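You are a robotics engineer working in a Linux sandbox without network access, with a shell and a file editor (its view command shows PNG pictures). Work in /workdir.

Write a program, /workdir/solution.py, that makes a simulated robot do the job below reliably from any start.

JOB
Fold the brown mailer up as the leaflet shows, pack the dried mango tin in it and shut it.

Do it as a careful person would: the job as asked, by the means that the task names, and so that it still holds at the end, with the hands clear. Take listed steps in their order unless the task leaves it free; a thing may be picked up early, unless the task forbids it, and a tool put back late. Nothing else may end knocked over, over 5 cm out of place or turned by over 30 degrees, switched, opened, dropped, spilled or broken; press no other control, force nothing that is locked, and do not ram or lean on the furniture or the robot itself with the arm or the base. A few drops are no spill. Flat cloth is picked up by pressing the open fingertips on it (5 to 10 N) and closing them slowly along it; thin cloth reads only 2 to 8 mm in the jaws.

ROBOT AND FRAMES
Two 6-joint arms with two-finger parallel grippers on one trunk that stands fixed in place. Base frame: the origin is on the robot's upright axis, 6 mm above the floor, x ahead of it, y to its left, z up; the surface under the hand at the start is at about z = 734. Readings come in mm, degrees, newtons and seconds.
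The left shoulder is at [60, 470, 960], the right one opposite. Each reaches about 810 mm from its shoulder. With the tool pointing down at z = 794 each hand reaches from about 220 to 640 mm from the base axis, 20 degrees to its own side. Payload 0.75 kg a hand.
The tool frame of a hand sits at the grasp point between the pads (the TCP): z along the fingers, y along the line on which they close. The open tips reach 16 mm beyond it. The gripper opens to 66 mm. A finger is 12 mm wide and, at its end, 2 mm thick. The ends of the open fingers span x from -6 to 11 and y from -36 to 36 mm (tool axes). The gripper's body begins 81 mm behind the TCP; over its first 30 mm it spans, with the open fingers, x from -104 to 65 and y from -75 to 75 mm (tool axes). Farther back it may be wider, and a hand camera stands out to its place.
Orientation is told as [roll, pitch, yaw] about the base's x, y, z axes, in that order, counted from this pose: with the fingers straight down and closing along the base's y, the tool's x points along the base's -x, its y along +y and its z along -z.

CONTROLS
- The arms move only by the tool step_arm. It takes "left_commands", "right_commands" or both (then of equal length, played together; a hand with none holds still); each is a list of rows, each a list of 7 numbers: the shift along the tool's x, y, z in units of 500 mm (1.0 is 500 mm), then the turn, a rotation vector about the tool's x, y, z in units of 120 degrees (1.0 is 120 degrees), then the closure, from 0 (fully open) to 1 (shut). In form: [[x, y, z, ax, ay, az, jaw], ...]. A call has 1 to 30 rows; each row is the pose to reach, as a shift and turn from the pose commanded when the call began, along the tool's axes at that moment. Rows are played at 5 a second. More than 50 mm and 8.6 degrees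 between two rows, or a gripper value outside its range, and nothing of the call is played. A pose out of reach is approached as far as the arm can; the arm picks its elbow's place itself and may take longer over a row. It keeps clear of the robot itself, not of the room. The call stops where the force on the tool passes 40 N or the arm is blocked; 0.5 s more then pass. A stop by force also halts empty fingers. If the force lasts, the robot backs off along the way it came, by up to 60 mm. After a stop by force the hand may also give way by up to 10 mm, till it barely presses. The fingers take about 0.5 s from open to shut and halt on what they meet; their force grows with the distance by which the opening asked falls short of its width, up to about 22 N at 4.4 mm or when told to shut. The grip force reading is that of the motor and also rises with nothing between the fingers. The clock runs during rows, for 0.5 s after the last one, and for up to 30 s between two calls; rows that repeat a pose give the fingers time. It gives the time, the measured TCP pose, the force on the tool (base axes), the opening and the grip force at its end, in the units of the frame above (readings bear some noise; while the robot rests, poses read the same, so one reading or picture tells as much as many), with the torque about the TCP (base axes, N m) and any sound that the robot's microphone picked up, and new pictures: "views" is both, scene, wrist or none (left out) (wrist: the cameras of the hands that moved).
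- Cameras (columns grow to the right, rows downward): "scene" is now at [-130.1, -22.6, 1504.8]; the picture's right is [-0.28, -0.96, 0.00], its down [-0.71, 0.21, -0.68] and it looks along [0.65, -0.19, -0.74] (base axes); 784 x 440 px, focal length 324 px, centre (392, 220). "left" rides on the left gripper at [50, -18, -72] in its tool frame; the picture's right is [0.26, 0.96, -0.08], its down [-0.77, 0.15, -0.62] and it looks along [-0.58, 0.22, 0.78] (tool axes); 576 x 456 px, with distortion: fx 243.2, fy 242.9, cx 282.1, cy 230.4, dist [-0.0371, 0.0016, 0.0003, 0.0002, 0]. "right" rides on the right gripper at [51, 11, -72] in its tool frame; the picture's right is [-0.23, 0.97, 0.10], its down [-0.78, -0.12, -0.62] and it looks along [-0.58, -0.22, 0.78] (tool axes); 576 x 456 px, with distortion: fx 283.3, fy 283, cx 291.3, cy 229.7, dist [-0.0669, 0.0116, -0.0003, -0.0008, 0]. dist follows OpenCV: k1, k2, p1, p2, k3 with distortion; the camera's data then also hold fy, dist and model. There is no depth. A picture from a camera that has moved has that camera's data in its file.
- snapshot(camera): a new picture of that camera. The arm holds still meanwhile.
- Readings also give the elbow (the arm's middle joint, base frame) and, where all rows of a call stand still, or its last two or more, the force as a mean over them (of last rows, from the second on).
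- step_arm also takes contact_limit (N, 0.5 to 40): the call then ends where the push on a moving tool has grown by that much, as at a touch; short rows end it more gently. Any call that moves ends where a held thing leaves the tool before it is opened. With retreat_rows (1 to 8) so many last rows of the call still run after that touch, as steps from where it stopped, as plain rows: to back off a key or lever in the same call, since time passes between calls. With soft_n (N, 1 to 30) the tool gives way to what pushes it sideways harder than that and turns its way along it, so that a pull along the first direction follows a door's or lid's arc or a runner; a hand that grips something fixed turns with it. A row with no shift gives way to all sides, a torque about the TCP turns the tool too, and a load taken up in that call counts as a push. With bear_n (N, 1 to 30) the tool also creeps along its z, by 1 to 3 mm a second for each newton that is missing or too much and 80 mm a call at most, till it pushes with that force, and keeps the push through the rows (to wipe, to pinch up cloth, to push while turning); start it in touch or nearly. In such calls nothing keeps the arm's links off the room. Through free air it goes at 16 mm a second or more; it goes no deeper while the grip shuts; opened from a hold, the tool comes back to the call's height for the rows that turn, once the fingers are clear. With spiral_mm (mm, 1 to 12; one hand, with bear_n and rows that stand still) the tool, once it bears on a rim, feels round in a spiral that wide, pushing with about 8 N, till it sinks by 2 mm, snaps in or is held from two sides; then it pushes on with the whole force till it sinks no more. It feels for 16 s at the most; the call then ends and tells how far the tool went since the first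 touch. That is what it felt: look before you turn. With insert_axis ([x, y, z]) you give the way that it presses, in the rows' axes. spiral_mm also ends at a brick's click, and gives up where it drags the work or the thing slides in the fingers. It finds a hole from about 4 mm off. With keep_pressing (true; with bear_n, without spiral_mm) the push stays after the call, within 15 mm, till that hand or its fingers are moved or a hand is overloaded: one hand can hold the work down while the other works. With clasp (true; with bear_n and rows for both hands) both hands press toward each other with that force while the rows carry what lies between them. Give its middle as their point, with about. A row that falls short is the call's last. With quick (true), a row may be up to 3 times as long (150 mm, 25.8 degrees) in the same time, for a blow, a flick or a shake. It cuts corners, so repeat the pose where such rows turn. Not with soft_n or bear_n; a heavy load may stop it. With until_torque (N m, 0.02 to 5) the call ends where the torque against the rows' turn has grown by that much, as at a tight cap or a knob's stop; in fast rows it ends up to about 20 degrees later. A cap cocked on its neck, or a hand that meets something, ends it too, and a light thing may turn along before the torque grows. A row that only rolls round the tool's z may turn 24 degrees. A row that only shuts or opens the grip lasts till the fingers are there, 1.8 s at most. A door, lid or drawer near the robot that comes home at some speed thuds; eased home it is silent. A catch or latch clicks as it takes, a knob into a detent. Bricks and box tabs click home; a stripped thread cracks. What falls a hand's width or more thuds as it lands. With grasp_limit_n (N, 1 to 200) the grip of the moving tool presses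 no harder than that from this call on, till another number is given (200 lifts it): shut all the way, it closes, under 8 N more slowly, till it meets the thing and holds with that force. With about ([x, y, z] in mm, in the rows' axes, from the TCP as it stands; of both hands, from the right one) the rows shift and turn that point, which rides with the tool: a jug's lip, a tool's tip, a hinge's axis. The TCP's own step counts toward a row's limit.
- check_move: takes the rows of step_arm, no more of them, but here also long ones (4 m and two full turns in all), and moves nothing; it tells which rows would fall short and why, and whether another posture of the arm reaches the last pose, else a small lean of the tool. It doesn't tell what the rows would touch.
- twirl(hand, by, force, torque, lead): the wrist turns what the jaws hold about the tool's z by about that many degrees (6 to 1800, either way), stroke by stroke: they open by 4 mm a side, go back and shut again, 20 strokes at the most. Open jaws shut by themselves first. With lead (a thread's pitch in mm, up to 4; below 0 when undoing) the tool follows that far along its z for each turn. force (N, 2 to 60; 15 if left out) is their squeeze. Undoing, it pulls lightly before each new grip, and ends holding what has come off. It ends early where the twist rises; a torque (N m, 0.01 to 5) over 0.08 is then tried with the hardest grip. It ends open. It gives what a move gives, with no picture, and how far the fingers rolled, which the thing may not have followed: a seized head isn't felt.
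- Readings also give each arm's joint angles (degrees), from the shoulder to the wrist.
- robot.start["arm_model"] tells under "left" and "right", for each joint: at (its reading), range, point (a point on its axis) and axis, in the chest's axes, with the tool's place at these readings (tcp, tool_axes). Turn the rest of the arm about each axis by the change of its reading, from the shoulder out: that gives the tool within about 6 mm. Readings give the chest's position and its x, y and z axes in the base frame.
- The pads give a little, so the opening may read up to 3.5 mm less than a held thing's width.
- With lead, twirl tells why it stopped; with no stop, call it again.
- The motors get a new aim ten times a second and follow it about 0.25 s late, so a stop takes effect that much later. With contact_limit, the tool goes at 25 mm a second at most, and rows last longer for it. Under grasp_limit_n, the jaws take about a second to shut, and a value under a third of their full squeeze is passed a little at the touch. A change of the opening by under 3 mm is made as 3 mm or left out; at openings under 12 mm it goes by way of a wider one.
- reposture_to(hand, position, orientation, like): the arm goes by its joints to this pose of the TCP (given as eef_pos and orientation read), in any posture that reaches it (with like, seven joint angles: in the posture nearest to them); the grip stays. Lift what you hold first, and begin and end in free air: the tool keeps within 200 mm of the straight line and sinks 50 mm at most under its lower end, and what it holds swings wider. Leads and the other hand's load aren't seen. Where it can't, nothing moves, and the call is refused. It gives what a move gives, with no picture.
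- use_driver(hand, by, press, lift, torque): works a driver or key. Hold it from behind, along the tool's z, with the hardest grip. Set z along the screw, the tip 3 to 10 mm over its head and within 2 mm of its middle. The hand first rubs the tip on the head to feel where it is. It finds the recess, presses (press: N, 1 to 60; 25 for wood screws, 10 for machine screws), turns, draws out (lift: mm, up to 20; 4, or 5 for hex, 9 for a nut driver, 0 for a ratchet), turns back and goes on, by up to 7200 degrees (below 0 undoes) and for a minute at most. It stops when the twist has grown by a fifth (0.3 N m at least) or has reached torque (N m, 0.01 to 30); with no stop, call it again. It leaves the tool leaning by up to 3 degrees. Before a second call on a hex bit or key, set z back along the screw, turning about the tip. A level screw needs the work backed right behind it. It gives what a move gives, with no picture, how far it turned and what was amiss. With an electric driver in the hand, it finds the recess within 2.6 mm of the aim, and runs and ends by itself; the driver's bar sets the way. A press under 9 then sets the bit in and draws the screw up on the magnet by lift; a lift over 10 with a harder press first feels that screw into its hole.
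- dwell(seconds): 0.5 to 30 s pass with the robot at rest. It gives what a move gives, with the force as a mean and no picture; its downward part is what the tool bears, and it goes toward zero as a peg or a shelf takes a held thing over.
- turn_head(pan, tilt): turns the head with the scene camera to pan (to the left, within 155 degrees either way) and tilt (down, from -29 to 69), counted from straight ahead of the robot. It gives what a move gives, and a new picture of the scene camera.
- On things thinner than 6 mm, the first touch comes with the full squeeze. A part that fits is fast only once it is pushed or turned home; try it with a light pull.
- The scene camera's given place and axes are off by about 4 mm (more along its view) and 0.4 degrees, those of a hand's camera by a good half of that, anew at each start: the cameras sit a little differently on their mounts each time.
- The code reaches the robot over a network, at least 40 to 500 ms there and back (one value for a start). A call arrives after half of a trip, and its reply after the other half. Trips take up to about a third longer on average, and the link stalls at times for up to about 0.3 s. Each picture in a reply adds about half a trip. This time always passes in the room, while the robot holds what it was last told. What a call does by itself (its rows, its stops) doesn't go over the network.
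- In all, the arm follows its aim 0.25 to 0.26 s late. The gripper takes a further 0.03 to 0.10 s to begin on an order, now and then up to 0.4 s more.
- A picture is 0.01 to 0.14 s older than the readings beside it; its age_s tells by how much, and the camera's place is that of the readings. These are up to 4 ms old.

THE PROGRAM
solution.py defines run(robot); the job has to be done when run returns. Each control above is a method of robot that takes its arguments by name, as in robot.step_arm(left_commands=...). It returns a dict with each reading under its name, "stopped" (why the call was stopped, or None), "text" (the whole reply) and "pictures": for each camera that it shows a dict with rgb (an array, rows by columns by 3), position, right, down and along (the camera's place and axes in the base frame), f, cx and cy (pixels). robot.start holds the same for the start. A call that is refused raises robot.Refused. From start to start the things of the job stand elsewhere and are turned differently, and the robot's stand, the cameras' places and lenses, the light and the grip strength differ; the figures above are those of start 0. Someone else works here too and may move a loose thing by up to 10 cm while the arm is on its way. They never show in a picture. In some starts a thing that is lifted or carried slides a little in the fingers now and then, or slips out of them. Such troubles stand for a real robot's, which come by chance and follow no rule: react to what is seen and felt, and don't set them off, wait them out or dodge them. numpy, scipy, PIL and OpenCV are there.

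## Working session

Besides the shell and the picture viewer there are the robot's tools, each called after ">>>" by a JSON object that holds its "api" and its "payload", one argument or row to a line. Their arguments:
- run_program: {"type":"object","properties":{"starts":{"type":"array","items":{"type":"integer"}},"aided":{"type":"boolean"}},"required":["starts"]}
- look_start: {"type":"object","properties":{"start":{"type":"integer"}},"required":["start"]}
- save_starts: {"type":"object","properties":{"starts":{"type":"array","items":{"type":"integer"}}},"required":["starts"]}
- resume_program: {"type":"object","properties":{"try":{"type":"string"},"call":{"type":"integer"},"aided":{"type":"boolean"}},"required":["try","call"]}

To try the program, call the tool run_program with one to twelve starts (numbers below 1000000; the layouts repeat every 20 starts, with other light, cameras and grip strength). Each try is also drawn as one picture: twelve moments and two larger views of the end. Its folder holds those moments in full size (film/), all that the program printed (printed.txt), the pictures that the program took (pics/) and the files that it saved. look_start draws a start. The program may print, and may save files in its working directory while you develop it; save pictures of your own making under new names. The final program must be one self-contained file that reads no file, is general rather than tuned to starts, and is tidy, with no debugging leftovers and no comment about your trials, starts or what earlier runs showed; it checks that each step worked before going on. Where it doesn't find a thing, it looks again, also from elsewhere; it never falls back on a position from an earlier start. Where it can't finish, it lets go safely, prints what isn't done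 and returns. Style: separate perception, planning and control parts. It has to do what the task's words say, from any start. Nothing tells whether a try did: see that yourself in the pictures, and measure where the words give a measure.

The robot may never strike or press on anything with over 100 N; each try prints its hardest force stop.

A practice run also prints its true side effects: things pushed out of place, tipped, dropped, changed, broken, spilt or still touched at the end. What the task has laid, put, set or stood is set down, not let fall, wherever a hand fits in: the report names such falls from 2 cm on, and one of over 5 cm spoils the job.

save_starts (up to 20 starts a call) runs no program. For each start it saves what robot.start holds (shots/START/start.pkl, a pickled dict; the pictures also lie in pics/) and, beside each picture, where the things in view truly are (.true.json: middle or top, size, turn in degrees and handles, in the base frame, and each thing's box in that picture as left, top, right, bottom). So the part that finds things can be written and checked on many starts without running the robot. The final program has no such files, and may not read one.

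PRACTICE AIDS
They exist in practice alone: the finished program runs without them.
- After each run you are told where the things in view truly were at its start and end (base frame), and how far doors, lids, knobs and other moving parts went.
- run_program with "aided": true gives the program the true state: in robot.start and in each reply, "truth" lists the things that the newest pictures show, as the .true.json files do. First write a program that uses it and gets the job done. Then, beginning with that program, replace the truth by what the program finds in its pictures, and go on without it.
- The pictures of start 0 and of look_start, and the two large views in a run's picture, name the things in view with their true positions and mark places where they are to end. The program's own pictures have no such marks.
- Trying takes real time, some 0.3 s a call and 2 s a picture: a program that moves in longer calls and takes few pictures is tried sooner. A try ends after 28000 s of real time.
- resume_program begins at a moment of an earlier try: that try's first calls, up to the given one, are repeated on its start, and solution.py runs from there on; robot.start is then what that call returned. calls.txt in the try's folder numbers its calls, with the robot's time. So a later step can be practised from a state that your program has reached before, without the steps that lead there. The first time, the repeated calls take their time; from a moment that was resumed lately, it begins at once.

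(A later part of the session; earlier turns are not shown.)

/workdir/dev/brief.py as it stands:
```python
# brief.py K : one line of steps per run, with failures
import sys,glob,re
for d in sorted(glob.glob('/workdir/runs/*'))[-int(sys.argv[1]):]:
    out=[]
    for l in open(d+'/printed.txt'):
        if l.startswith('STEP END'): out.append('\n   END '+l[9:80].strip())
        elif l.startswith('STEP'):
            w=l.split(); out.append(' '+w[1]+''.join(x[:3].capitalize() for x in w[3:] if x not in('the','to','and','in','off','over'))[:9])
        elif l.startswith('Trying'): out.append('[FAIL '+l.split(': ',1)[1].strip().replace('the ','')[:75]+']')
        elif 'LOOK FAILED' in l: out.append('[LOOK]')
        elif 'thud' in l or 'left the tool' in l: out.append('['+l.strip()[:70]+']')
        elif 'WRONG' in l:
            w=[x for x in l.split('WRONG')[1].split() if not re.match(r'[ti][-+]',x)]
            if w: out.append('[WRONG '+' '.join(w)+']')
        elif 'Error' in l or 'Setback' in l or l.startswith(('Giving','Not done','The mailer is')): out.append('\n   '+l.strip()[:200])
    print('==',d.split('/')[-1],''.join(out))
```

>>> {"api": "run_program", "payload": {
  "starts": [6,7,8,17],
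  "aided": true
}}

```text
start 6: the program ran to its end; ended at 851 s after 251 calls; force stops 0; side effects: none; picture: runs/095_start6/film.png
truly, at the start (base frame, mm): brown mailer middle [338.0, 115.0, 746.0], turned -112.0 degrees; dried mango tin middle [489.0, -259.0, 761.0], turned 120.0 degrees; brown mailer inside top [341.0, 113.0, 747.0], turned -112.0 degrees; brown mailer front wall middle [261.0, 145.0, 746.0], turned to 0.0 degrees (shut 90.0, open 0.0); brown mailer right inner wall middle [273.0, -49.0, 746.0], turned to 0.0 degrees (shut 90.0, open 0.0); brown mailer back wall middle [415.0, 84.0, 746.0], turned to -0.0 degrees (shut 90.0, open 0.0); brown mailer right wall top middle [284.0, -22.0, 746.0], turned to 0.0 degrees (shut 90.0, open 0.0); brown mailer left outer wall middle [381.0, 224.0, 746.0], turned to -0.0 degrees (shut 90.0, open 0.0); brown mailer right outer wall middle [294.0, 6.0, 746.0], turned to -0.0 degrees (shut 90.0, open 0.0); brown mailer left front ear middle [303.0, 249.0, 746.0], turned to -0.0 degrees (shut 90.0, open 0.0); brown mailer right back ear middle [372.0, -19.0, 746.0], turned to 0.0 degrees (shut 90.0, open 0.0); brown mailer left back ear middle [455.0, 189.0, 746.0], turned to 0.0 degrees (shut 90.0, open 0.0); brown mailer right front ear middle [220.0, 41.0, 746.0], turned to -0.0 degrees (shut 90.0, open 0.0); brown mailer left wall top middle [392.0, 252.0, 746.0], turned to 0.0 degrees (shut 90.0, open 0.0); brown mailer left inner wall middle [402.0, 279.0, 746.0], turned to 0.0 degrees (shut 90.0, open 0.0); brown mailer lid middle [491.0, 55.0, 746.0], turned to -0.0 degrees (shut 90.0, open 0.0)
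truly, at the end (base frame, mm): brown mailer left wall top middle [385.0, 92.0, 799.0], turned to 91.1 degrees (shut 90.0, open 0.0); brown mailer right wall top middle [386.0, -83.0, 799.0], turned to 92.8 degrees (shut 90.0, open 0.0); brown mailer left outer wall middle [385.0, 96.0, 773.0], turned to 89.5 degrees (shut 90.0, open 0.0); brown mailer left lid wing middle [385.0, 84.0, 777.0], turned to 88.8 degrees (shut 90.0, open 0.0); brown mailer right outer wall middle [386.0, -86.0, 773.0], turned to 89.5 degrees (shut 90.0, open 0.0); brown mailer left inner wall middle [385.0, 88.0, 773.0], turned to 88.1 degrees (shut 90.0, open 0.0); brown mailer right lid wing middle [386.0, -75.0, 777.0], turned to 88.8 degrees (shut 90.0, open 0.0); brown mailer right inner wall middle [386.0, -79.0, 773.0], turned to 86.4 degrees (shut 90.0, open 0.0); brown mailer lid middle [386.0, 5.0, 797.0], turned to 91.0 degrees (shut 90.0, open 0.0); brown mailer front wall middle [329.0, 4.0, 772.0], turned to 89.1 degrees (shut 90.0, open 0.0); brown mailer tuck flap middle [332.0, 4.0, 771.0], turned to 88.5 degrees (shut 90.0, open 0.0); brown mailer back wall middle [441.0, 5.0, 773.0], turned to 91.4 degrees (shut 90.0, open 0.0); leaflet middle [717.0, 146.0, 877.0], turned -67.0 degrees
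truly, parts that move: brown mailer front wall turns from 90 (shut) to 0 (open) degrees: 0 at the start, 0 to 148.4 on the way, 89.1 at the end; brown mailer right inner wall turns from 90 (shut) to 0 (open) degrees: 0 at the start, 0 to 100.3 on the way, 86.4 at the end; brown mailer back wall turns from 90 (shut) to 0 (open) degrees: -0 at the start, -0.4 to 143.4 on the way, 91.4 at the end; brown mailer right wall top turns from 90 (shut) to 0 (open) degrees: 0 at the start, 0 to 97.7 on the way, 92.8 at the end; brown mailer left outer wall turns from 90 (shut) to 0 (open) degrees: -0 at the start, -0 to 90.5 on the way, 89.5 at the end; brown mailer right outer wall turns from 90 (shut) to 0 (open) degrees: -0 at the start, -0.1 to 90.5 on the way, 89.5 at the end; brown mailer left front ear turns from 90 (shut) to 0 (open) degrees: -0 at the start, -26.3 to 172 on the way, 89.5 at the end; brown mailer right back ear turns from 90 (shut) to 0 (open) degrees: 0 at the start, -14.2 to 163.8 on the way, 89.5 at the end

start 7: the program ran to its end; ended at 263 s after 115 calls; force stops 1, the hardest at 45 N; side effects: none; picture: runs/095_start7/film.png
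truly, at the start (base frame, mm): brown mailer middle [455.0, -21.0, 737.0], turned -146.0 degrees; dried mango tin middle [403.0, -338.0, 752.0], turned -154.0 degrees; brown mailer inside top [457.0, -25.0, 738.0], turned -146.0 degrees; brown mailer front wall middle [408.0, 47.0, 737.0], turned to 0.0 degrees (shut 90.0, open 0.0); brown mailer right front ear middle [316.0, -17.0, 737.0], turned to -0.0 degrees (shut 90.0, open 0.0); brown mailer right outer wall middle [358.0, -87.0, 737.0], turned to -0.0 degrees (shut 90.0, open 0.0); brown mailer left front ear middle [501.0, 110.0, 737.0], turned to -0.0 degrees (shut 90.0, open 0.0); brown mailer right wall top middle [333.0, -104.0, 737.0], turned to 0.0 degrees (shut 90.0, open 0.0); brown mailer right lid wing middle [467.0, -214.0, 737.0], turned to 0.0 degrees (shut 90.0, open 0.0); brown mailer right inner wall middle [309.0, -121.0, 737.0], turned to 0.0 degrees (shut 90.0, open 0.0); brown mailer right back ear middle [408.0, -152.0, 737.0], turned to 0.0 degrees (shut 90.0, open 0.0); brown mailer left outer wall middle [552.0, 45.0, 737.0], turned to -0.0 degrees (shut 90.0, open 0.0); brown mailer back wall middle [502.0, -90.0, 737.0], turned to -0.0 degrees (shut 90.0, open 0.0); brown mailer lid middle [548.0, -157.0, 737.0], turned to -0.0 degrees (shut 90.0, open 0.0); brown mailer left wall top middle [576.0, 62.0, 737.0], turned to 0.0 degrees (shut 90.0, open 0.0); brown mailer tuck flap middle [591.0, -221.0, 737.0], turned to -0.0 degrees (shut 90.0, open 0.0)
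truly, at the end (base frame, mm): brown mailer middle [405.0, -87.0, 737.0], turned -9.0 degrees; dried mango tin middle [381.0, -443.0, 752.0], turned -155.0 degrees; brown mailer inside top [405.0, -83.0, 738.0], turned -9.0 degrees; brown mailer front wall middle [392.0, -168.0, 737.0], turned to 0.0 degrees (shut 90.0, open 0.0); brown mailer tuck flap middle [443.0, 152.0, 737.0], turned to 0.0 degrees (shut 90.0, open 0.0); brown mailer left lid wing middle [334.0, 92.0, 737.0], turned to 0.1 degrees (shut 90.0, open 0.0); brown mailer lid middle [431.0, 76.0, 737.0], turned to -0.0 degrees (shut 90.0, open 0.0); brown mailer right front ear middle [502.0, -185.0, 737.0], turned to 0.1 degrees (shut 90.0, open 0.0); brown mailer left front ear middle [281.0, -150.0, 737.0], turned to 0.0 degrees (shut 90.0, open 0.0); brown mailer right outer wall middle [521.0, -106.0, 737.0], turned to 0.0 degrees (shut 90.0, open 0.0); brown mailer left outer wall middle [289.0, -68.0, 737.0], turned to 0.0 degrees (shut 90.0, open 0.0); brown mailer right lid wing middle [529.0, 61.0, 737.0], turned to 0.1 degrees (shut 90.0, open 0.0); brown mailer left back ear middle [307.0, 12.0, 737.0], turned to 0.1 degrees (shut 90.0, open 0.0); brown mailer back wall middle [418.0, -5.0, 737.0], turned to -0.0 degrees (shut 90.0, open 0.0); brown mailer right wall top middle [550.0, -110.0, 737.0], turned to 0.2 degrees (shut 90.0, open 0.0); brown mailer left wall top middle [259.0, -63.0, 737.0], turned to 0.4 degrees (shut 90.0, open 0.0)
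truly, parts that move: brown mailer front wall turns from 90 (shut) to 0 (open) degrees: 0 at the start, -0.1 to 0 on the way, 0 at the end; brown mailer right front ear turns from 90 (shut) to 0 (open) degrees: -0 at the start, -0 to 0.1 on the way, 0.1 at the end; brown mailer right outer wall turns from 90 (shut) to 0 (open) degrees: -0 at the start, -0 to -0 on the way, 0 at the end; brown mailer left front ear turns from 90 (shut) to 0 (open) degrees: -0 at the start, -0 to 0.1 on the way, 0 at the end; brown mailer right wall top turns from 90 (shut) to 0 (open) degrees: 0 at the start, 0 to 0.2 on the way, 0.2 at the end; brown mailer right lid wing turns from 90 (shut) to 0 (open) degrees: 0 at the start, 0 to 0.1 on the way, 0.1 at the end; brown mailer right inner wall turns from 90 (shut) to 0 (open) degrees: 0 at the start, 0 to 0 on the way, 0 at the end; brown mailer right back ear turns from 90 (shut) to 0 (open) degrees: 0 at the start, 0 to 0.2 on the way, 0.2 at the end

start 8: the program ran to its end; ended at 174 s after 57 calls; force stops 0; side effects: none; picture: runs/095_start8/film.png
truly, at the start (base frame, mm): brown mailer middle [463.0, 144.0, 750.0], turned -26.0 degrees; dried mango tin middle [391.0, -71.0, 765.0], turned 117.0 degrees; brown mailer inside top [465.0, 148.0, 751.0], turned -26.0 degrees; brown mailer front wall middle [428.0, 69.0, 750.0], turned to 0.0 degrees (shut 90.0, open 0.0); brown mailer left front ear middle [327.0, 118.0, 750.0], turned to -0.0 degrees (shut 90.0, open 0.0); brown mailer right front ear middle [529.0, 22.0, 750.0], turned to -0.0 degrees (shut 90.0, open 0.0); brown mailer left wall top middle [331.0, 207.0, 750.0], turned to -0.0 degrees (shut 90.0, open 0.0); brown mailer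 left inner wall middle [304.0, 220.0, 750.0], turned to -0.0 degrees (shut 90.0, open 0.0); brown mailer left outer wall middle [357.0, 195.0, 750.0], turned to -0.0 degrees (shut 90.0, open 0.0); brown mailer left back ear middle [397.0, 266.0, 750.0], turned to 0.0 degrees (shut 90.0, open 0.0); brown mailer left lid wing middle [446.0, 336.0, 750.0], turned to 0.0 degrees (shut 90.0, open 0.0); brown mailer back wall middle [499.0, 219.0, 750.0], turned to -0.0 degrees (shut 90.0, open 0.0); brown mailer right outer wall middle [570.0, 93.0, 750.0], turned to -0.0 degrees (shut 90.0, open 0.0); leaflet middle [681.0, -124.0, 881.0], turned -138.0 degrees; brown mailer right wall top middle [596.0, 80.0, 750.0], turned to 0.0 degrees (shut 90.0, open 0.0); brown mailer lid middle [534.0, 292.0, 750.0], turned to -0.0 degrees (shut 90.0, open 0.0)
truly, at the end (base frame, mm): brown mailer middle [352.0, 0.0, 750.0], turned -83.0 degrees; dried mango tin middle [438.0, -393.0, 765.0], turned 49.0 degrees; brown mailer inside top [356.0, 1.0, 751.0], turned -83.0 degrees; brown mailer right inner wall middle [373.0, -175.0, 750.0], turned to 0.0 degrees (shut 90.0, open 0.0); brown mailer right wall top middle [369.0, -146.0, 750.0], turned to -0.0 degrees (shut 90.0, open 0.0); brown mailer left inner wall middle [331.0, 176.0, 750.0], turned to 0.0 degrees (shut 90.0, open 0.0); brown mailer right outer wall middle [366.0, -117.0, 750.0], turned to 0.0 degrees (shut 90.0, open 0.0); brown mailer left wall top middle [335.0, 146.0, 750.0], turned to 0.2 degrees (shut 90.0, open 0.0); brown mailer left outer wall middle [338.0, 117.0, 750.0], turned to 0.0 degrees (shut 90.0, open 0.0); brown mailer left back ear middle [420.0, 121.0, 750.0], turned to -0.0 degrees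 (shut 90.0, open 0.0); brown mailer right front ear middle [284.0, -121.0, 750.0], turned to 0.0 degrees (shut 90.0, open 0.0); brown mailer right back ear middle [446.0, -102.0, 750.0], turned to 0.0 degrees (shut 90.0, open 0.0); brown mailer left front ear middle [258.0, 102.0, 750.0], turned to 0.1 degrees (shut 90.0, open 0.0); brown mailer left lid wing middle [505.0, 118.0, 750.0], turned to 0.1 degrees (shut 90.0, open 0.0); brown mailer right lid wing middle [528.0, -78.0, 750.0], turned to 0.0 degrees (shut 90.0, open 0.0); brown mailer front wall middle [270.0, -10.0, 750.0], turned to 0.0 degrees (shut 90.0, open 0.0)
truly, parts that move: brown mailer front wall turns from 90 (shut) to 0 (open) degrees: 0 at the start, -0.1 to 0 on the way, 0 at the end; brown mailer left front ear turns from 90 (shut) to 0 (open) degrees: -0 at the start, -0 to 0.1 on the way, 0.1 at the end; brown mailer right front ear turns from 90 (shut) to 0 (open) degrees: -0 at the start, -0 to -0 on the way, 0 at the end; brown mailer left wall top turns from 90 (shut) to 0 (open) degrees: -0 at the start, -0 to 0.2 on the way, 0.2 at the end; brown mailer left inner wall turns from 90 (shut) to 0 (open) degrees: -0 at the start, -0 to -0 on the way, 0 at the end; brown mailer left outer wall turns from 90 (shut) to 0 (open) degrees: -0 at the start, -0 to -0 on the way, 0 at the end; brown mailer left back ear turns from 90 (shut) to 0 (open) degrees: 0 at the start, 0 to 0.1 on the way, -0 at the end; brown mailer left lid wing turns from 90 (shut) to 0 (open) degrees: 0 at the start, 0 to 0.1 on the way, 0.1 at the end

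start 17: the program ran to its end; ended at 228 s after 70 calls; force stops 0; side effects: none; picture: runs/095_start17/film.png
truly, at the start (base frame, mm): brown mailer middle [270.0, 326.0, 742.0], turned -120.0 degrees; dried mango tin middle [234.0, -58.0, 758.0], turned -24.0 degrees; brown mailer inside top [273.0, 324.0, 743.0], turned -120.0 degrees; brown mailer left front ear middle [255.0, 464.0, 742.0], turned to -0.0 degrees (shut 90.0, open 0.0); brown mailer front wall middle [198.0, 367.0, 742.0], turned to 0.0 degrees (shut 90.0, open 0.0); brown mailer left outer wall middle [328.0, 428.0, 742.0], turned to -0.0 degrees (shut 90.0, open 0.0); brown mailer left wall top middle [343.0, 454.0, 742.0], turned to 0.0 degrees (shut 90.0, open 0.0); brown mailer left inner wall middle [358.0, 479.0, 742.0], turned to 0.0 degrees (shut 90.0, open 0.0); brown mailer left back ear middle [396.0, 382.0, 742.0], turned to 0.0 degrees (shut 90.0, open 0.0); brown mailer back wall middle [342.0, 284.0, 742.0], turned to -0.0 degrees (shut 90.0, open 0.0); brown mailer right outer wall middle [211.0, 224.0, 742.0], turned to -0.0 degrees (shut 90.0, open 0.0); oregano jar middle [160.0, -742.0, 774.0], turned -96.0 degrees; brown mailer right inner wall middle [181.0, 173.0, 742.0], turned to 0.0 degrees (shut 90.0, open 0.0); brown mailer right back ear middle [284.0, 188.0, 742.0], turned to 0.0 degrees (shut 90.0, open 0.0); brown mailer left lid wing middle [462.0, 328.0, 742.0], turned to 0.0 degrees (shut 90.0, open 0.0); brown mailer lid middle [412.0, 244.0, 742.0], turned to -0.0 degrees (shut 90.0, open 0.0)
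truly, at the end (base frame, mm): brown mailer middle [270.0, 326.0, 742.0], turned -120.0 degrees; dried mango tin middle [234.0, -58.0, 757.0], turned -25.0 degrees; brown mailer inside top [273.0, 324.0, 743.0], turned -120.0 degrees; brown mailer left outer wall middle [328.0, 428.0, 742.0], turned to -0.0 degrees (shut 90.0, open 0.0); brown mailer left front ear middle [255.0, 464.0, 742.0], turned to -0.0 degrees (shut 90.0, open 0.0); brown mailer left wall top middle [343.0, 454.0, 742.0], turned to 0.0 degrees (shut 90.0, open 0.0); brown mailer front wall middle [198.0, 367.0, 742.0], turned to 0.0 degrees (shut 90.0, open 0.0); brown mailer left inner wall middle [358.0, 479.0, 742.0], turned to 0.0 degrees (shut 90.0, open 0.0); brown mailer left back ear middle [396.0, 382.0, 742.0], turned to 0.0 degrees (shut 90.0, open 0.0); brown mailer back wall middle [342.0, 284.0, 742.0], turned to -0.0 degrees (shut 90.0, open 0.0); brown mailer right lid wing middle [363.0, 158.0, 742.0], turned to 0.0 degrees (shut 90.0, open 0.0); brown mailer right back ear middle [284.0, 188.0, 742.0], turned to 0.0 degrees (shut 90.0, open 0.0); brown mailer right inner wall middle [181.0, 173.0, 742.0], turned to 0.0 degrees (shut 90.0, open 0.0); brown mailer left lid wing middle [462.0, 328.0, 742.0], turned to 0.0 degrees (shut 90.0, open 0.0); brown mailer right outer wall middle [211.0, 224.0, 742.0], turned to -0.0 degrees (shut 90.0, open 0.0); brown mailer right wall top middle [196.0, 198.0, 742.0], turned to 0.0 degrees (shut 90.0, open 0.0)
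truly, parts that move: brown mailer left front ear turns from 90 (shut) to 0 (open) degrees: -0 at the start, -0 to -0 on the way, -0 at the end; brown mailer front wall turns from 90 (shut) to 0 (open) degrees: 0 at the start, 0 to 0 on the way, 0 at the end; brown mailer left outer wall turns from 90 (shut) to 0 (open) degrees: -0 at the start, -0 to -0 on the way, -0 at the end; brown mailer left wall top turns from 90 (shut) to 0 (open) degrees: 0 at the start, 0 to 0 on the way, 0 at the end; brown mailer left inner wall turns from 90 (shut) to 0 (open) degrees: 0 at the start, 0 to 0 on the way, 0 at the end; brown mailer left back ear turns from 90 (shut) to 0 (open) degrees: 0 at the start, 0 to 0 on the way, 0 at the end; brown mailer back wall turns from 90 (shut) to 0 (open) degrees: -0 at the start, -0 to -0 on the way, -0 at the end; brown mailer right outer wall turns from 90 (shut) to 0 (open) degrees: -0 at the start, -0 to -0 on the way, -0 at the end
```

```bash
cd /workdir && python3 dev/brief.py 4; for s in 7 8 17; do echo == $s; head -c 3500 runs/095_start$s/printed.txt; done
```

```text
== 095_start17  #3PutTinAsi[FAIL move was stopped in row 2 (left hand): arm was blocked; commanded pose is n] #18PutTinAsi[FAIL move was stopped in row 2 (left hand): arm was blocked; commanded pose is n] #31PutTinAsi[FAIL move was stopped in row 2 (left hand): arm was blocked; commanded pose is n] #44PutTinAsi[FAIL move was stopped in row 2 (left hand): arm was blocked; commanded pose is n] #57PutTinAsi[FAIL move was stopped in row 2 (left hand): arm was blocked; commanded pose is n]
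   END ['put the tin aside', 'lay the blank straight', 'get the lid off the ta
== 095_start6  #3PutTinAsi #14LayBlaStr #23LayBlaStr #31GetLidTab #42CreTuc #51RaiFroBac #70TurTraFac #77FolRigFro #88FolRigBac #99FolLefFro #110FolLefBac #110MakRooFol #128GetLefSid #140RolLefSid #155PreLefSid #161GetRigSid #173RolRigSid #189PreRigSid #195FolLefWin #209FolRigWin #223PacTin #223MakRooPac #243ShuLid
   END []
== 095_start7  #3PutTinAsi #14LayBlaStr[FAIL move was stopped in row 20 (left hand): force on tool passed its limit at 4] #23LayBlaStr #31LayBlaStr #39LayBlaStr #47LayBlaStr #55GetLidTab[FAIL fingers found nothing to bear on.] #67GetLidTab[FAIL fingers found nothing to bear on.] #79GetLidTab[FAIL fingers found nothing to bear on.] #91GetLidTab[FAIL fingers found nothing to bear on.] #103GetLidTab[FAIL fingers found nothing to bear on.]
   END ['lay the blank straight', 'get the lid off the table', 'crease the tuc
== 095_start8  #3PutTinAsi #16LayBlaStr #25LayBlaStr #33LayBlaStr #41LayBlaStr #49LayBlaStr
   END ['lay the blank straight', 'get the lid off the table', 'crease the tuc
== 7
STEP #3 6s put the tin aside
#14 38s look q0.88 [457 -25 735 y-146]  | [455 -21 737 y-146 t0] 
  => [455 -21 737 y-146 t0]  
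STEP #14 38s lay the blank straight
#16 43s look q0.91 [458 -25 735 y-146]  | [455 -21 737 y-146 t0] 
   ! 19 stopped in row 20 (left hand): the force on the tool passed its limit at 45 N (the readings are from after the stop); the commanded pose is now the measured one
Trying to lay the blank straight: the move was stopped in row 20 (left hand): the force on the tool passed its limit at 45 N (the readings are from after the stop); the commanded pose is now the measured one.
#23 60s look q0.88 [465 -52 735 y-102]  | [461 -48 737 y-102 t0] 
  => [461 -48 737 y-102 t0]  
STEP #23 60s lay the blank straight
#25 68s look q0.87 [465 -52 735 y-102]  | [461 -48 737 y-102 t0] 
#31 84s look q0.68 [422 -68 735 y-39]  | [418 -65 737 y-39 t0] 
  => [418 -65 737 y-39 t0]  
STEP #31 84s lay the blank straight
#33 92s look q0.68 [421 -68 735 y-39]  | [418 -65 737 y-39 t0] 
#39 105s look q0.64 [395 -99 735 y-15]  | [392 -95 737 y-15 t0] 
  => [392 -95 737 y-15 t0]  
STEP #39 105s lay the blank straight
#41 113s look q0.67 [395 -99 735 y-16]  | [392 -95 737 y-15 t0] 
#47 126s look q0.64 [400 -100 735 y-13]  | [397 -96 737 y-13 t0] 
  => [397 -96 737 y-13 t0]  
STEP #47 126s lay the blank straight
#49 134s look q0.69 [400 -100 735 y-13]  | [397 -96 737 y-13 t0] 
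#55 147s look q0.64 [397 -102 735 y-9]  | [395 -99 737 y-9 t0] 
  => [395 -99 737 y-9 t0]  
STEP #55 147s get the lid off the table
#57 156s look q0.60 [397 -102 735 y-9]  | [395 -99 737 y-9 t0] 
Trying to get the lid off the table: the fingers found nothing to bear on.
#67 172s look q0.63 [399 -99 735 y-9]  | [397 -96 737 y-9 t0] 
  => [397 -96 737 y-9 t0]  
STEP #67 172s get the lid off the table
#69 180s look q0.60 [399 -99 735 y-9]  | [397 -96 737 y-9 t0] 
Trying to get the lid off the table: the fingers found nothing to bear on.
#79 196s look q0.64 [400 -98 735 y-9]  | [398 -94 737 y-9 t0] 
  => [398 -94 737 y-9 t0]  
STEP #79 196s get the lid off the table
#81 204s look q0.61 [400 -98 735 y-9]  | [398 -94 737 y-9 t0] 
Trying to get the lid off the table: the fingers found nothing to bear on.
#91 220s look q0.65 [403 -94 735 y-9]  | [401 -91 737 y-9 t0] 
  => [401 -91 737 y-9 t0]  
STEP #91 220s get the lid off the table
#93 225s look q0.61 [403 -94 735 y-9]  | [401 -91 737 y-9 t0] 
Trying to get the lid off the table: the fingers found nothing to bear on.
#103 242s look q0.66 [405 -92 735 y-9]  | [403 -89 737 y-9 t0] 
  => [403 -89 737 y-9 t0]  
STEP #103 242s get the lid off the table
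#105 247s look q0.62 [405 -92 735 y-9]  | [403 -89 737 y-9 t0] 
Trying to get the lid off the table: the fingers found nothing to bear on.
#115 263s look q0.65 [407 -90 735 y-9]  | [405 -87 737 y-9 t0] 
  => [405 -87 737 y-9 t0]  

STEP END ['lay the blank straight', 'get the lid off the table', 'crease the tuck', 'raise the front and back walls', 'turn the tray to face the robot', 'fold the right front ear in', 'fold the right back ear in', 'fold the left front ear in', 'fold the left back ear in', 'get the left side off the table', 'roll the left side over', 'press the left side home', 'get the right side off the table', 'roll the right side over', 'press the right side home', 'fold the left wing', 'fold the right wing', 'pack the tin', 'shut the lid']
                                                                                                                                      == 8
STEP #3 7s put the tin aside
#16 54s look q0.81 [465 146 748 y-26]  | [463 144 750 y-26 t0] 
  => [463 144 750 y-26 t0]  
STEP #16 54s lay the blank straight
#18 60s look q0.81 [464 146 749 y-26]  | [463 144 750 y-26 t0] 
#25 79s look q0.90 [443 111 748 y-72]  | [442 109 750 y-71 t0] 
  => [442 109 750 y-71 t0]  
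STEP #25 79s lay the blank straight
#27 88s look q0.89 [443 111 748 y-72]  | [442 109 750 y-71 t0] 
#33 105s look q0.84 [357 8 748 y-70]  | [358 8 750 y-69 t0] 
  => [358 8 750 y-69 t0]  
STEP #33 105s lay the blank straight
#35 112s look q0.86 [358 8 748 y-70]  | [358 8 750 y-69 t0] 
#41 128s look q0.82 [338 -8 748 y-69]  | [339 -8 750 y-69 t0] 
  => [339 -8 750 y-69 t0]  
STEP #41 128s lay the blank straight
#43 135s look q0.86 [338 -8 748 y-69]  | [339 -8 750 y-69 t0] 
#49 150s look q0.81 [339 -10 748 y-69]  | [340 -9 750 y-69 t0] 
  => [340 -9 750 y-69 t0]  
STEP #49 150s lay the blank straight
#51 157s look q0.86 [339 -10 749 y-69]  | [340 -9 750 y-69 t0] 
#57 173s look q0.87 [350 1 749 y-83]  | [352 0 750 y-83 t0] 
  => [352 0 750 y-83 t0]  

STEP END ['lay the blank straight', 'get the lid off the table', 'crease the tuck', 'raise the front and back walls', 'fold the right front ear in', 'fold the right back ear in', 'fold the left front ear in', 'fold the left back ear in', 'get the left side off the table', 'roll the left side over', 'press the left side home', 'get the right side off the table', 'roll the right side over', 'press the right side home', 'fold the left wing', 'fold the right wing', 'pack the tin', 'shut the lid']
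                                                                                                                                                                                                                                                                                                                                                                                                                                                                                                                                                                                                                                                                                                                                                                                                                                                                                                                                                                                                                                                                                                                                                                                                                                                                                                                                                                                                                                                                                                                                                                                                                                                                                                                                                                                                                                                                                                                                                                                                        ==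 17
STEP #3 7s put the tin aside
   ! 14 stopped in row 2 (left hand): the arm was blocked; the commanded pose is now the measured one
Trying to put the tin aside: the move was stopped in row 2 (left hand): the arm was blocked; the commanded pose is now the measured one.
#18 54s look q0.92 [273 329 742 y-120]  | [270 326 742 y-120 t0] 
  => [270 326 742 y-120 t0]  
STEP #18 54s put the tin aside
   ! 27 stopped in row 2 (left hand): the arm was blocked; the commanded pose is now the measured one
Trying to put the tin aside: the move was stopped in row 2 (left hand): the arm was blocked; the commanded pose is now the measured one.
#31 98s look q0.92 [272 330 742 y-120]  | [270 326 742 y-120 t0] 
  => [270 326 742 y-120 t0]  
STEP #31 98s put the tin aside
   ! 40 stopped in row 2 (left hand): the arm was blocked; the commanded pose is now the measured one
Trying to put the tin aside: the move was stopped in row 2 (left hand): the arm was blocked; the commanded pose is now the measured one.
#44 141s look q0.92 [272 330 742 y-120]  | [270 326 742 y-120 t0] 
  => [270 326 742 y-120 t0]  
STEP #44 141s put the tin aside
   ! 53 stopped in row 2 (left hand): the arm was blocked; the commanded pose is now the measured one
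Trying to put the tin aside: the move was stopped in row 2 (left hand): the arm was blocked; the commanded pose is now the measured one.
#57 184s look q0.91 [272 329 742 y-120]  | [270 326 742 y-120 t0] 
  => [270 326 742 y-120 t0]  
STEP #57 184s put the tin aside
   ! 66 stopped in row 2 (left hand): the arm was blocked; the commanded pose is now the measured one
Trying to put the tin aside: the move was stopped in row 2 (left hand): the arm was blocked; the commanded pose is now the measured one.
#70 227s look q0.92 [272 330 742 y-120]  | [270 326 742 y-120 t0] 
  => [270 326 742 y-120 t0]  

STEP END ['put the tin aside', 'lay the blank straight', 'get the lid off the table', 'crease the tuck', 'raise the front and back walls', 'fold the right front ear in', 'fold the right back ear in', 'fold the left front ear in', 'fold the left back ear in', 'get the left side off the table', 'roll the left side over', 'press the left side home', 'get the right side off the table', 'roll the right side over', 'press the right side home', 'fold the left wing', 'fold the right wing', 'pack the tin', 'shut the lid']
                                                                                                                                                                                                                                                                                                                                                                                                                                                                                                                                                                                                                                                                                                                                                                                                                                                                                                                                                                                                                                                                                                                                                                                           
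```

View /workdir/runs/095_start17/film.png

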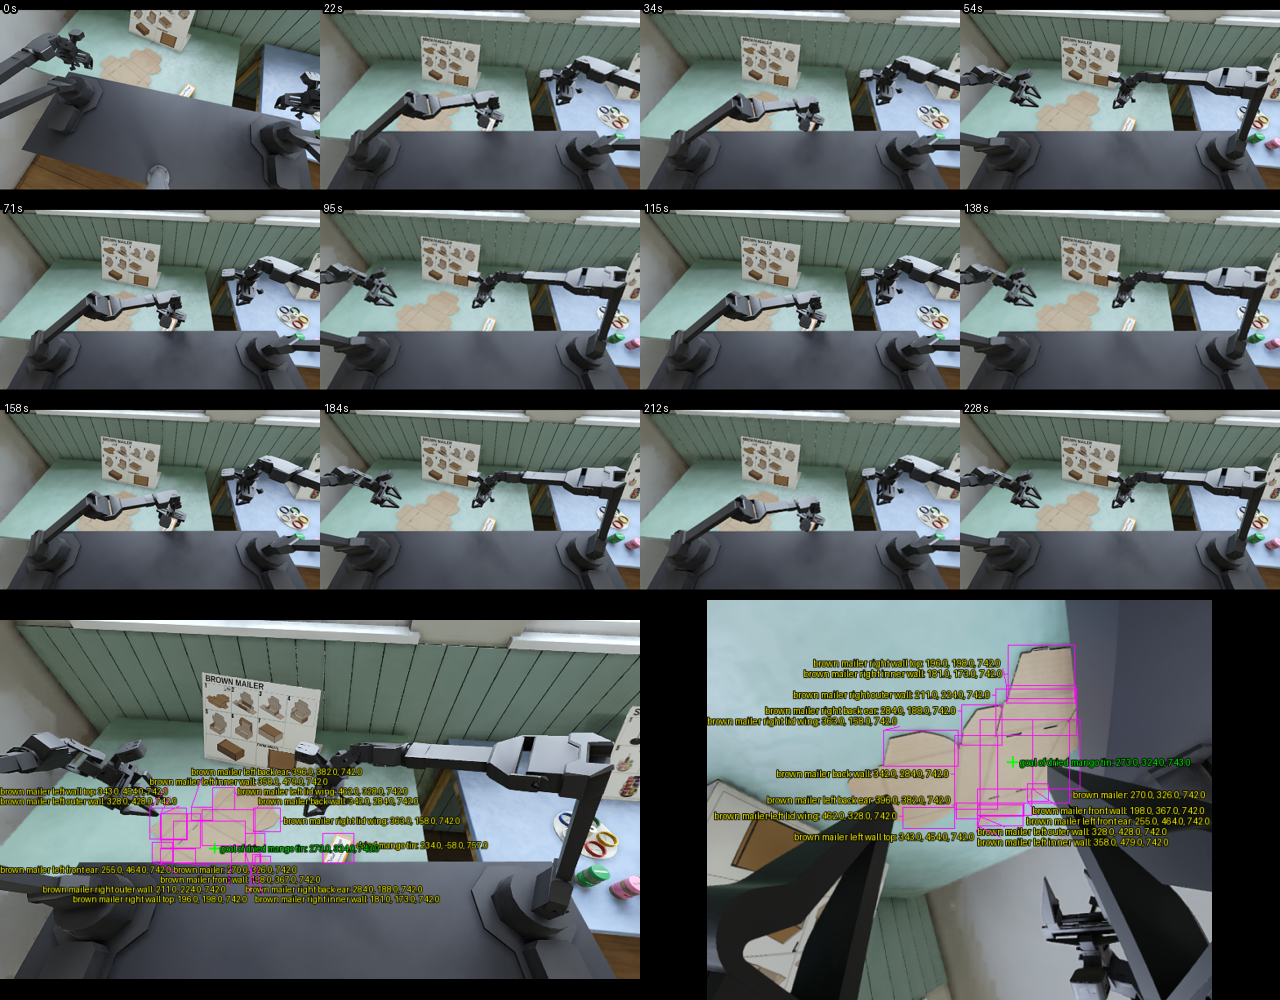

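View /workdir/runs/095_start7/film.png

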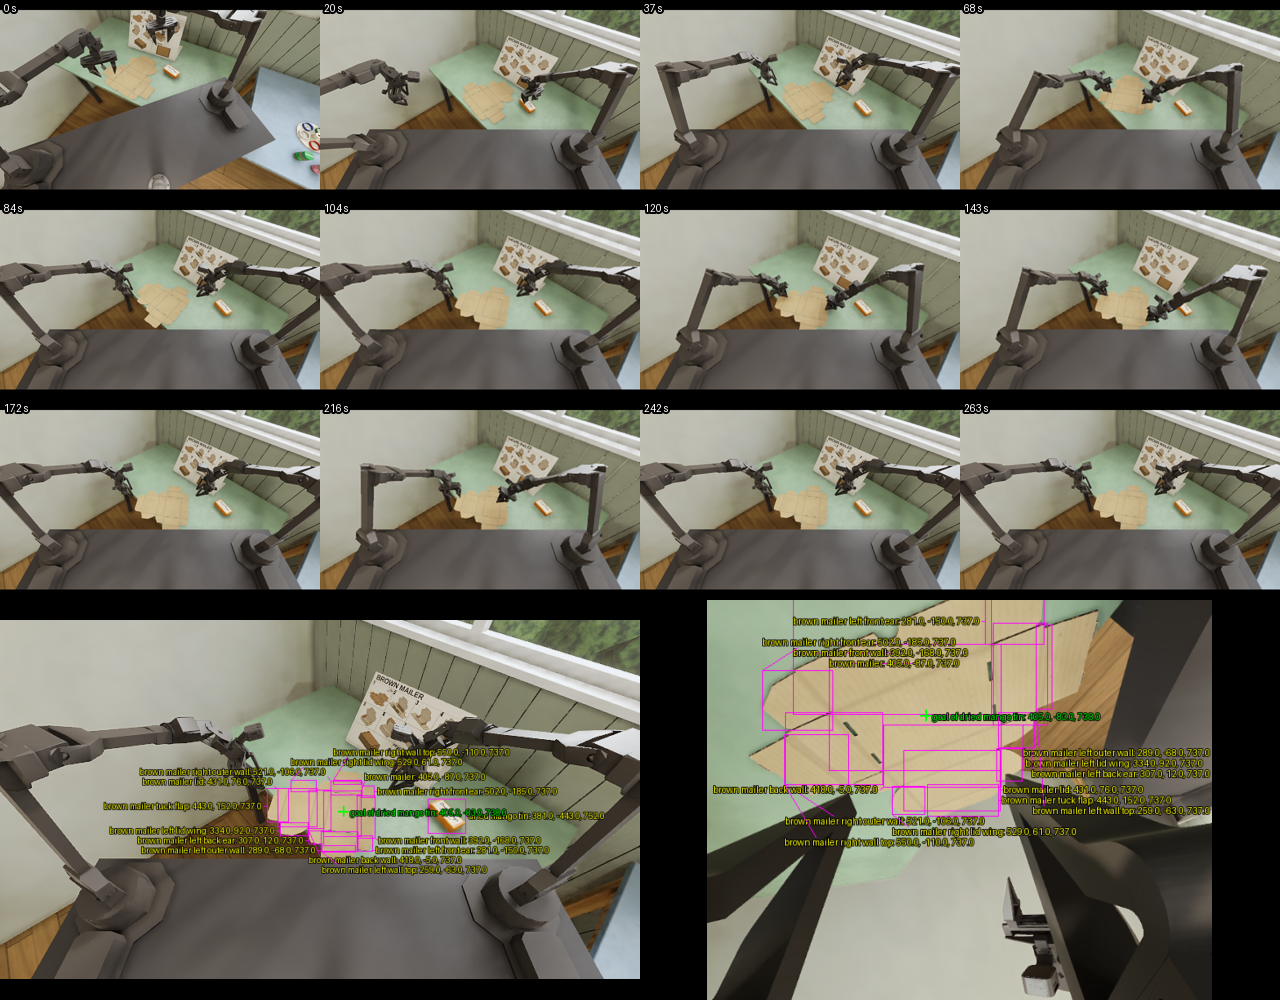

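View /workdir/runs/095_start8/film.png

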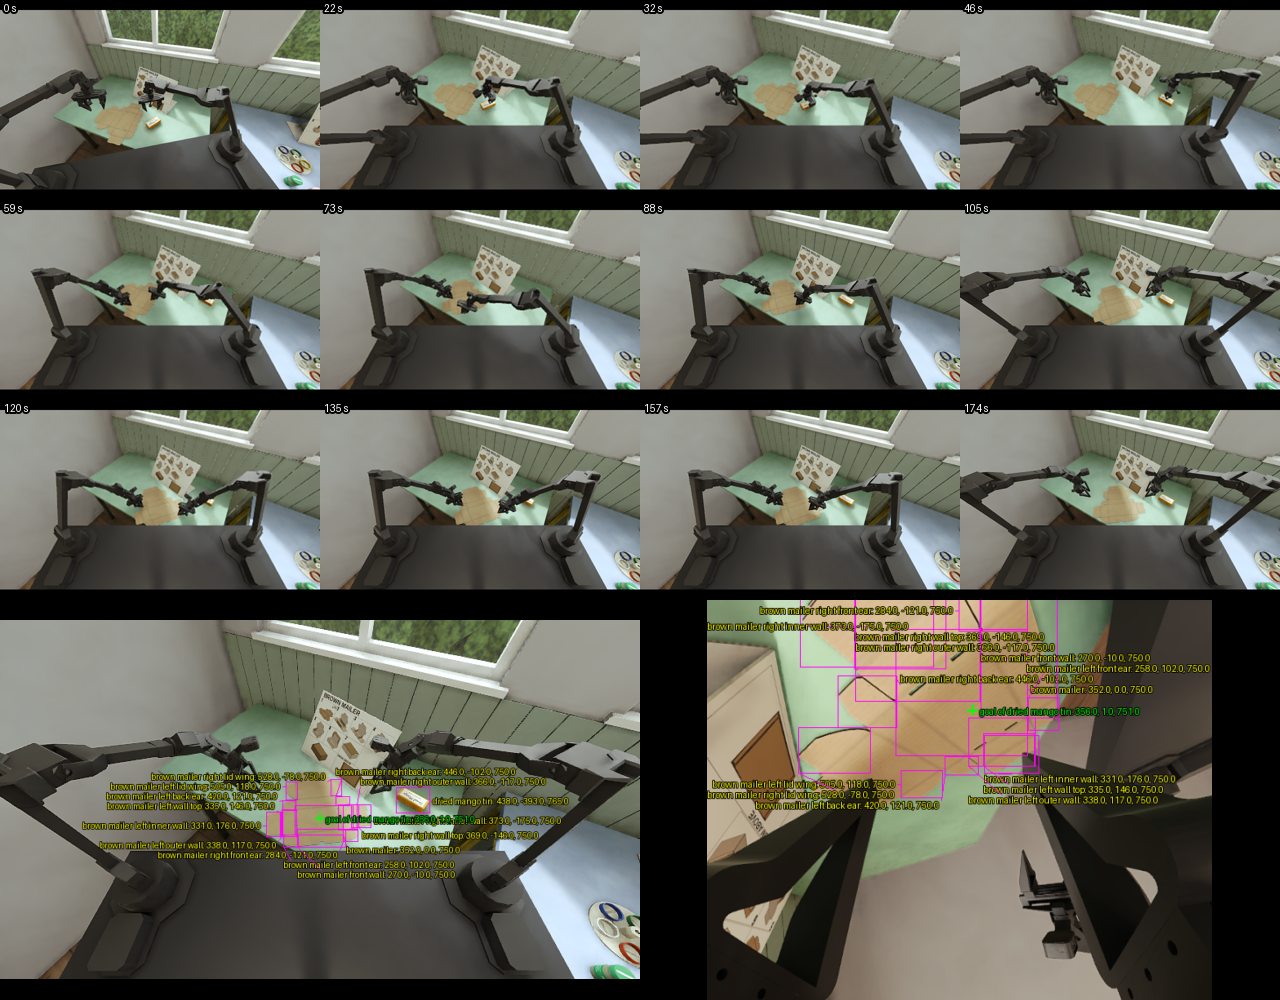

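```bash
cd /workdir && cat dev/tr.py; python3 dev/tr.py 095_start17 left 4 16; sed -n 1,200p src/45_find.py
```

```text
# tr.py run hand a b : lower/outer fingertip in the mailer's frame, per call
exec(open('/workdir/dev/lib.py').read())
run,h=sys.argv[1],sys.argv[2]; L=runlog(run)
for n in range(int(sys.argv[3]),int(sys.argv[4])+1):
    r=L[n]; B=Belief(); B.x=r['state'][0]['x']; m=B.mailer; p,R=B.true_pose(h,read_joints(r,h)); d=r['state'][1][h]; pa,Ra=B.true_pose(h,d['q'])
    print(n,len(r.get('call',(0,{}))[1].get(h+'_commands',[])),'tip',m.local(p+SIDE[h]*R[:,1]*r[h+'_width']/2).round(1),'aim',m.local(pa+SIDE[h]*Ra[:,1]*d['gap']/2).round(1),'F',(np.array(r[h+'_wrist_force'])@m.axes).round(),'q5 %.0f'%read_joints(r,h)[4],true_text(r))
4 25 tip [378.1 160.2  51.4] aim [378.1 160.2  51.4] F [-6. -8.  1.] q5 85 [270 326 742 y-120 t0] 
5 1 tip [383.  166.8  60.3] aim [381.5 163.5  60.2] F [ 9. 10. -3.] q5 85 [270 326 742 y-120 t0] 
6 1 tip [383.2 167.2  60.9] aim [381.4 163.5  60.2] F [ 9. 12. -2.] q5 85 [270 326 742 y-120 t0] 
7 1 tip [384.3 168.7  48.4] aim [385.2 167.3  50.2] F [-7. -9.  0.] q5 86 [270 326 742 y-120 t0] 
8 1 tip [384.5 169.5  48.9] aim [385.2 167.3  50.2] F [ -7. -10.   1.] q5 86 [270 326 742 y-120 t0] 
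9 1 tip [383.8 168.7  47.3] aim [385.3 166.6  50.2] F [ 9. 11. -1.] q5 85 [270 326 742 y-120 t0] 
10 6 tip [383.9 168.3   8.8] aim [385.3 166.6  10.2] F [-2. -3.  1.] q5 81 [270 326 742 y-120 t0] 
11 6 tip [378.8 167.1   7.9] aim [352.5 163.4  10.2] F [1. 2. 2.] q5 81 [270 326 742 y-120 t0] 
12 4 tip [378.9 167.3   7.3] aim [343.  179.8  10.2] F [-12. -26.   8.] q5 85 [270 326 742 y-120 t0] 
13 2 tip [378.7 170.2   6.7] aim [343.  179.8  10.2] F [ 9. -8.  3.] q5 85 [270 326 742 y-120 t0] 
14 2 tip [378.6 173.5   7.1] aim [352.  170.9   7. ] F [-6. -7. -4.] q5 84 [270 326 742 y-120 t0] 
15 10 tip [384.3 181.   68.7] aim [383.8 183.3  71.2] F [-6. -9. -0.] q5 95 [270 326 742 y-120 t0] 
16 30 tip [-116.5   -4.9  183. ] aim [-117.5   -3.2  178.9] F [-4.  2. -1.] q5 76 [270 326 742 y-120 t0] 
# ======================================================================================
# Perception: finding things from scratch
# ======================================================================================
TABLE_HEIGHT = 740
CELL = 5
MAP_X, MAP_Y = np.arange(50, 1100, CELL), np.arange(-750, 800, CELL)
TIN = np.array([120, 56, 34.])
TIN_BOX = np.array([[[-.5, -.5, 0], [.5, .5, 1]]]) * TIN
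LEAFLET = np.array([[(0, -210, -50), (195, 210, 130)], [(45, -210, 130), (150, 210, 270)]], float)
FINGER_EDGES = np.array([[(-13.6, 2.3, -25), (-4.85, 0, 0)], [(-4.85, 0, 0), (4.85, 0, 0)],
                         [(4.85, 2.5, 0), (9.9, 13.3, -25)]])


def grown(mask, radius):
    return cv2.dilate(np.uint8(mask), cv2.getStructuringElement(cv2.MORPH_ELLIPSE, (2 * radius + 1,) * 2)) > 0


def map_points(height):
    return grid(MAP_X, MAP_Y, [height]).reshape(len(MAP_X), len(MAP_Y), 3)


def read_map(table_map, points):
    cells = (points[..., 1::-1] - [MAP_Y[0], MAP_X[0]]) / CELL
    return sample(table_map, np.atleast_2d(cells)).reshape(points.shape[:-1])


def from_above(view, height):
    """The picture's log colours on the map of the table, and which cells it shows."""
    points = map_points(height)
    return sample(view.logs, view.project(points)), view.sees(points.reshape(-1, 3)).reshape(points.shape[:2])


def find_fingers(view, belief, reply):
    """Learn where the camera sits on its hand from the outline of the open fingers."""
    hand, shares = view.name, np.linspace(.15, .85, 8)[:, None]
    edges = FINGER_EDGES + Y * reply[hand + '_width'] / 2
    edges = np.vstack([edges, edges * [1, -1, 1]])
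    local = (edges[:, :1] + (edges[:, 1:] - edges[:, :1]) * shares).reshape(-1, 3)
    R = tool_axes(reply[hand + '_orientation'])
    points = reply[hand + '_eef_pos'] + (local + TIP) @ R.T
    view.correct(np.zeros(6))
    along = view.project(points + .01 * np.repeat(edges[:, 1] - edges[:, 0], 8, 0) @ R.T) - view.project(points)
    normals = unit(along)[:, ::-1] * [1, -1] * np.sign(local[:, 1:2])
    shift = np.zeros(3)
    for step, blur in ((2, 2.), (.5, 1.), (.15, 1.)):
        trials = shift + grid(*[np.arange(-4, 5) * step] * 3)
        rise = dot(sample(slopes(view.lightness, blur), view.project(points - (trials @ R.T)[:, None])), normals)
        scores = np.tanh(rise * 5 * blur).mean(1) - .002 * dot(trials, trials) / 2.5 ** 2
        shift = trials[scores.argmax()]
    if scores.max() > .3:
        H = np.zeros((3, len(belief.x)))
        H[:, belief.part[hand, 'mount']] = R.T @ view.matrix[:3, belief.part[hand, 'mount']]
        belief.absorb(H, np.eye(3) / .5 ** 2, (shift - H @ belief.x) / .5 ** 2)
    return scores.max() > .3


def redder_than_table(view, height, margin):
    """A map that is 1 where the picture is clearly redder than the table, -1 on the table, 0 if unknown."""
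    logs, seen = from_above(view, height)
    seen &= logs[..., 1] < max(view.logs[..., 1].max() - .05, np.median(logs[seen, 1]) + .1)
    redness = logs[..., 0] - logs[..., 1]
    ahead = seen & (norm(map_points(0) - [420, 0, 0], axis=-1) < 350)
    return np.clip((redness - np.percentile(redness[ahead], 25)) / margin - 1, -1, 1) * seen


def match_shape(scores, yaws, template):
    """The x, y and yaw at which a template, a function of points in its own frame, best fits a map."""
    window, best = grid(*[np.arange(-60, 61) * CELL] * 2, [0]).reshape(121, 121, 3), (-np.inf,)
    for yaw in yaws:
        fits = cv2.matchTemplate(np.float32(np.pad(scores, 60)), np.float32(template(window @ about(Z, yaw))),
                                 cv2.TM_CCORR)
        row, column = np.unravel_index(fits.argmax(), fits.shape)
        best = max(best, (fits.max(), MAP_X[row], MAP_Y[column], yaw))
    return np.array(best[1:], float)


def find_blank(view, height):
    def template(points):
        shape = panel_at(points) < 255
        inner, outer = shape & grown(~shape, 5), ~shape & grown(shape, 5)
        return shape / shape.sum() + inner / inner.sum() - 2 * outer / outer.sum()

    return match_shape(redder_than_table(view, height, .08), range(-180, 180, 3), template)


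def find_leaflet(view, height, table, blank, yaw):
    """The middle of the leaflet's lower edge, and the direction in which it leans back."""
    def template(points):
        back, aside = points[..., 0], abs(points[..., 1])
        sheet = (back > 0) & (aside < LEAFLET[0, 1, 1])
        return sheet * (.3 + (back < 50)) - (~sheet & (abs(back) < 50) & (aside < 270))

    scores = np.where(blank, -1, redder_than_table(view, height, .05)) * table
    return match_shape(scores, yaw + np.arange(-24, 25, 2), template)


def on_table(place, height, points):
    """Where points of a thing lie that stands at place: x, y, yaw."""
    return points @ np.swapaxes(about(Z, place[..., 2]), -1, -2) + (place * [1, 1, 0] + Z * height)[..., None, :]


def tin_corners(place, height):
    return on_table(place, height, grid([-.5, .5], [-.5, .5], [0, 1]) * TIN)


def tin_scores(view, places, height, orange, shown, blur):
    """How well a tin at each place fits (a fall in redness round it, orange on its sides), and how much of it shows."""
    feet = np.vstack([grid(np.linspace(-48, 48, 7), [-28, 28], [0]), grid([-60, 60], np.linspace(-18, 18, 4), [0])])
    outward = np.trunc(feet / TIN * 2)
    feet, outward = on_table(places, height, feet), on_table(places * Z, 0, outward)
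    facing = np.maximum(dot(unit(view.eye - feet), outward), 0)
    rim = feet + Z * TIN[2] * (facing == 0)[..., None]
    pixels = view.project(rim)
    seen = read_map(shown, feet) * view.inside(pixels)
    normals = unit(view.project(rim + np.cross(Z, outward)) - pixels)[..., ::-1] * [-1, 1]
    outline = view.edge_strength(pixels, normals, np.array(True), blur, contrast=2)
    sides = sum(sample(orange, view.project(feet + Z * z)) for z in (8, 24)) / 2
    label = sample(orange, view.project(on_table(places, height, grid([-40, 0, 40], [-12, 12], [TIN[2]]))))
    return (dot(outline, seen) / (seen.sum(1) + .5) + .3 * dot(sides, facing * seen) / (dot(facing, seen) + .5)
            - .6 * label.mean(1)), seen.mean(1)


def orange_spots(view, height, allowed):
    """How orange each pixel is, and the places over allowed cells of the map that are most so."""
    rgb, cells = view.rgb / view.white, map_points(height + TIN[2] / 2)
    orange = 1.5 * rgb[..., 0] - .5 * rgb[..., 1] - 1.7 * rgb[..., 2]
    pixels, spots = view.project(cells), []
    strength = (sample(cv2.GaussianBlur(orange, (0, 0), 1), pixels) * view.inside(pixels) * allowed).ravel()
    cells = cells.reshape(-1, 3)
    top = max(strength.max(), .15)
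    while len(spots) < 3 and strength.max() > max(.05, .3 * top):
        spots.append(cells[strength.argmax()] * [1, 1, 0])
        strength[norm((cells - spots[-1])[:, :2], axis=1) < 130] = 0
    return np.clip(orange / top, 0, 1), spots


def unhidden(view, mailer):
    """A map that is 1 where neither the robot nor the mailer would hide the top of the tin."""
    points = map_points(mailer.origin[2] + TIN[2])
    flat = points.reshape(-1, 3)
    seen = view.sees(flat)
    seen[seen] = mailer.cast(view.eye, unit(flat[seen] - view.eye))[0] > norm(flat[seen] - view.eye, axis=1)
    return np.float32(seen.reshape(points.shape[:2]))


def find_tin(views, mailer, allowed):
    """x, y and yaw of the tin, or None."""
    height, maps = mailer.origin[2], [unhidden(view, mailer) for view in views]
    oranges, spots = zip(*(orange_spots(view, height, allowed & (shown > 0)) for view, shown in zip(views, maps)))

    def best_near(place, step, count):
        trials = place + grid(*[np.arange(-count, count + 1) * step] * 3) * [1, 1, 1.3]
        evidence, weight = 0, .3
        for view, orange, shown in zip(views, oranges, maps):
            pixel = norm(place * [1, 1, 0] + Z * height - view.eye) / view.data['f']
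            score, share = tin_scores(view, trials, height, orange, shown, max(1., round(.6 * step / pixel)))
            share *= 3 / max(pixel, 1)
            evidence, weight = evidence + share * (score - .1), weight + share
        best = evidence.argmax()
        return evidence[best] / weight[best], tuple(trials[best])

    found = [best_near(np.array(best_near(spot, 9, 7)[1]), 2.5, 4) for spot in sum(spots, [])]
    score, place = best_near(np.array(max(found)[1]), .7, 4) if found else (0, None)
    return np.array(place) if score > .38 else None


def table_top(votes):
    """The turned rectangle of the map that holds the most votes, its far long side left open, and its yaw."""
    cells, best = map_points(0)[::2, ::2].reshape(-1, 3), (-np.inf,)
    for yaw in np.arange(-90, 90, 1.5):
        bins = np.int32((cells @ about(Z, yaw))[:, :2] / 10 + 150.5)
        table = np.bincount(bins @ [300, 1], votes[::2, ::2].ravel(), 300 * 300).reshape(300, 300)
        sums = np.cumsum(np.cumsum(table, 0), 1)
        sums = sums[50:] - sums[:-50]
        totals = sums - np.minimum.accumulate(sums, 1)
        front, left = np.unravel_index(totals.argmax(), totals.shape)
        best = max(best, (totals.max(), yaw, front + 1, sums[front, :left + 1].argmin() + 1, left + 1))
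    _, yaw, front, right, left = best
    bins = map_points(0) @ about(Z, yaw) / 10 + 150.5
    return (bins[..., 0] >= front) & (bins[..., 1] >= right) & (bins[..., 1] < left), yaw


class Site:
    """Where the table top is, and where the leaflet stands on it."""

    def __init__(self, views, mailer):
        height = mailer.origin[2]
        blank = panel_at(mailer.local(map_points(height))) < 255
        votes = sum(self.table_votes(view, height, blank) * (1 if view.name == 'scene' else .3) for view in views)
        near = norm(map_points(0) - [250, 0, 0], axis=-1) < 650
        table, yaw = table_top((np.where(blank, 0, votes) - .02) * near)
        self.leaflet = find_leaflet(next(view for view in views if view.name == 'scene'), height, table, blank, yaw)
        inner, outer = (cv2.distanceTransform(np.uint8(part), cv2.DIST_L2, 5) for part in (table, ~table))
        self.depth = np.clip(inner - outer, -200, 200) * CELL
        self.free = table & near & (self.from_leaflet(map_points(0), 0) > 20) & (MAP_X[:, None] < 700)

    @staticmethod
    def table_votes(view, height, blank):
        """1 where the map has the tint of the table round the blank, -1 where not, 0 in glare or hidden."""
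        logs, seen = from_above(view, height)
```

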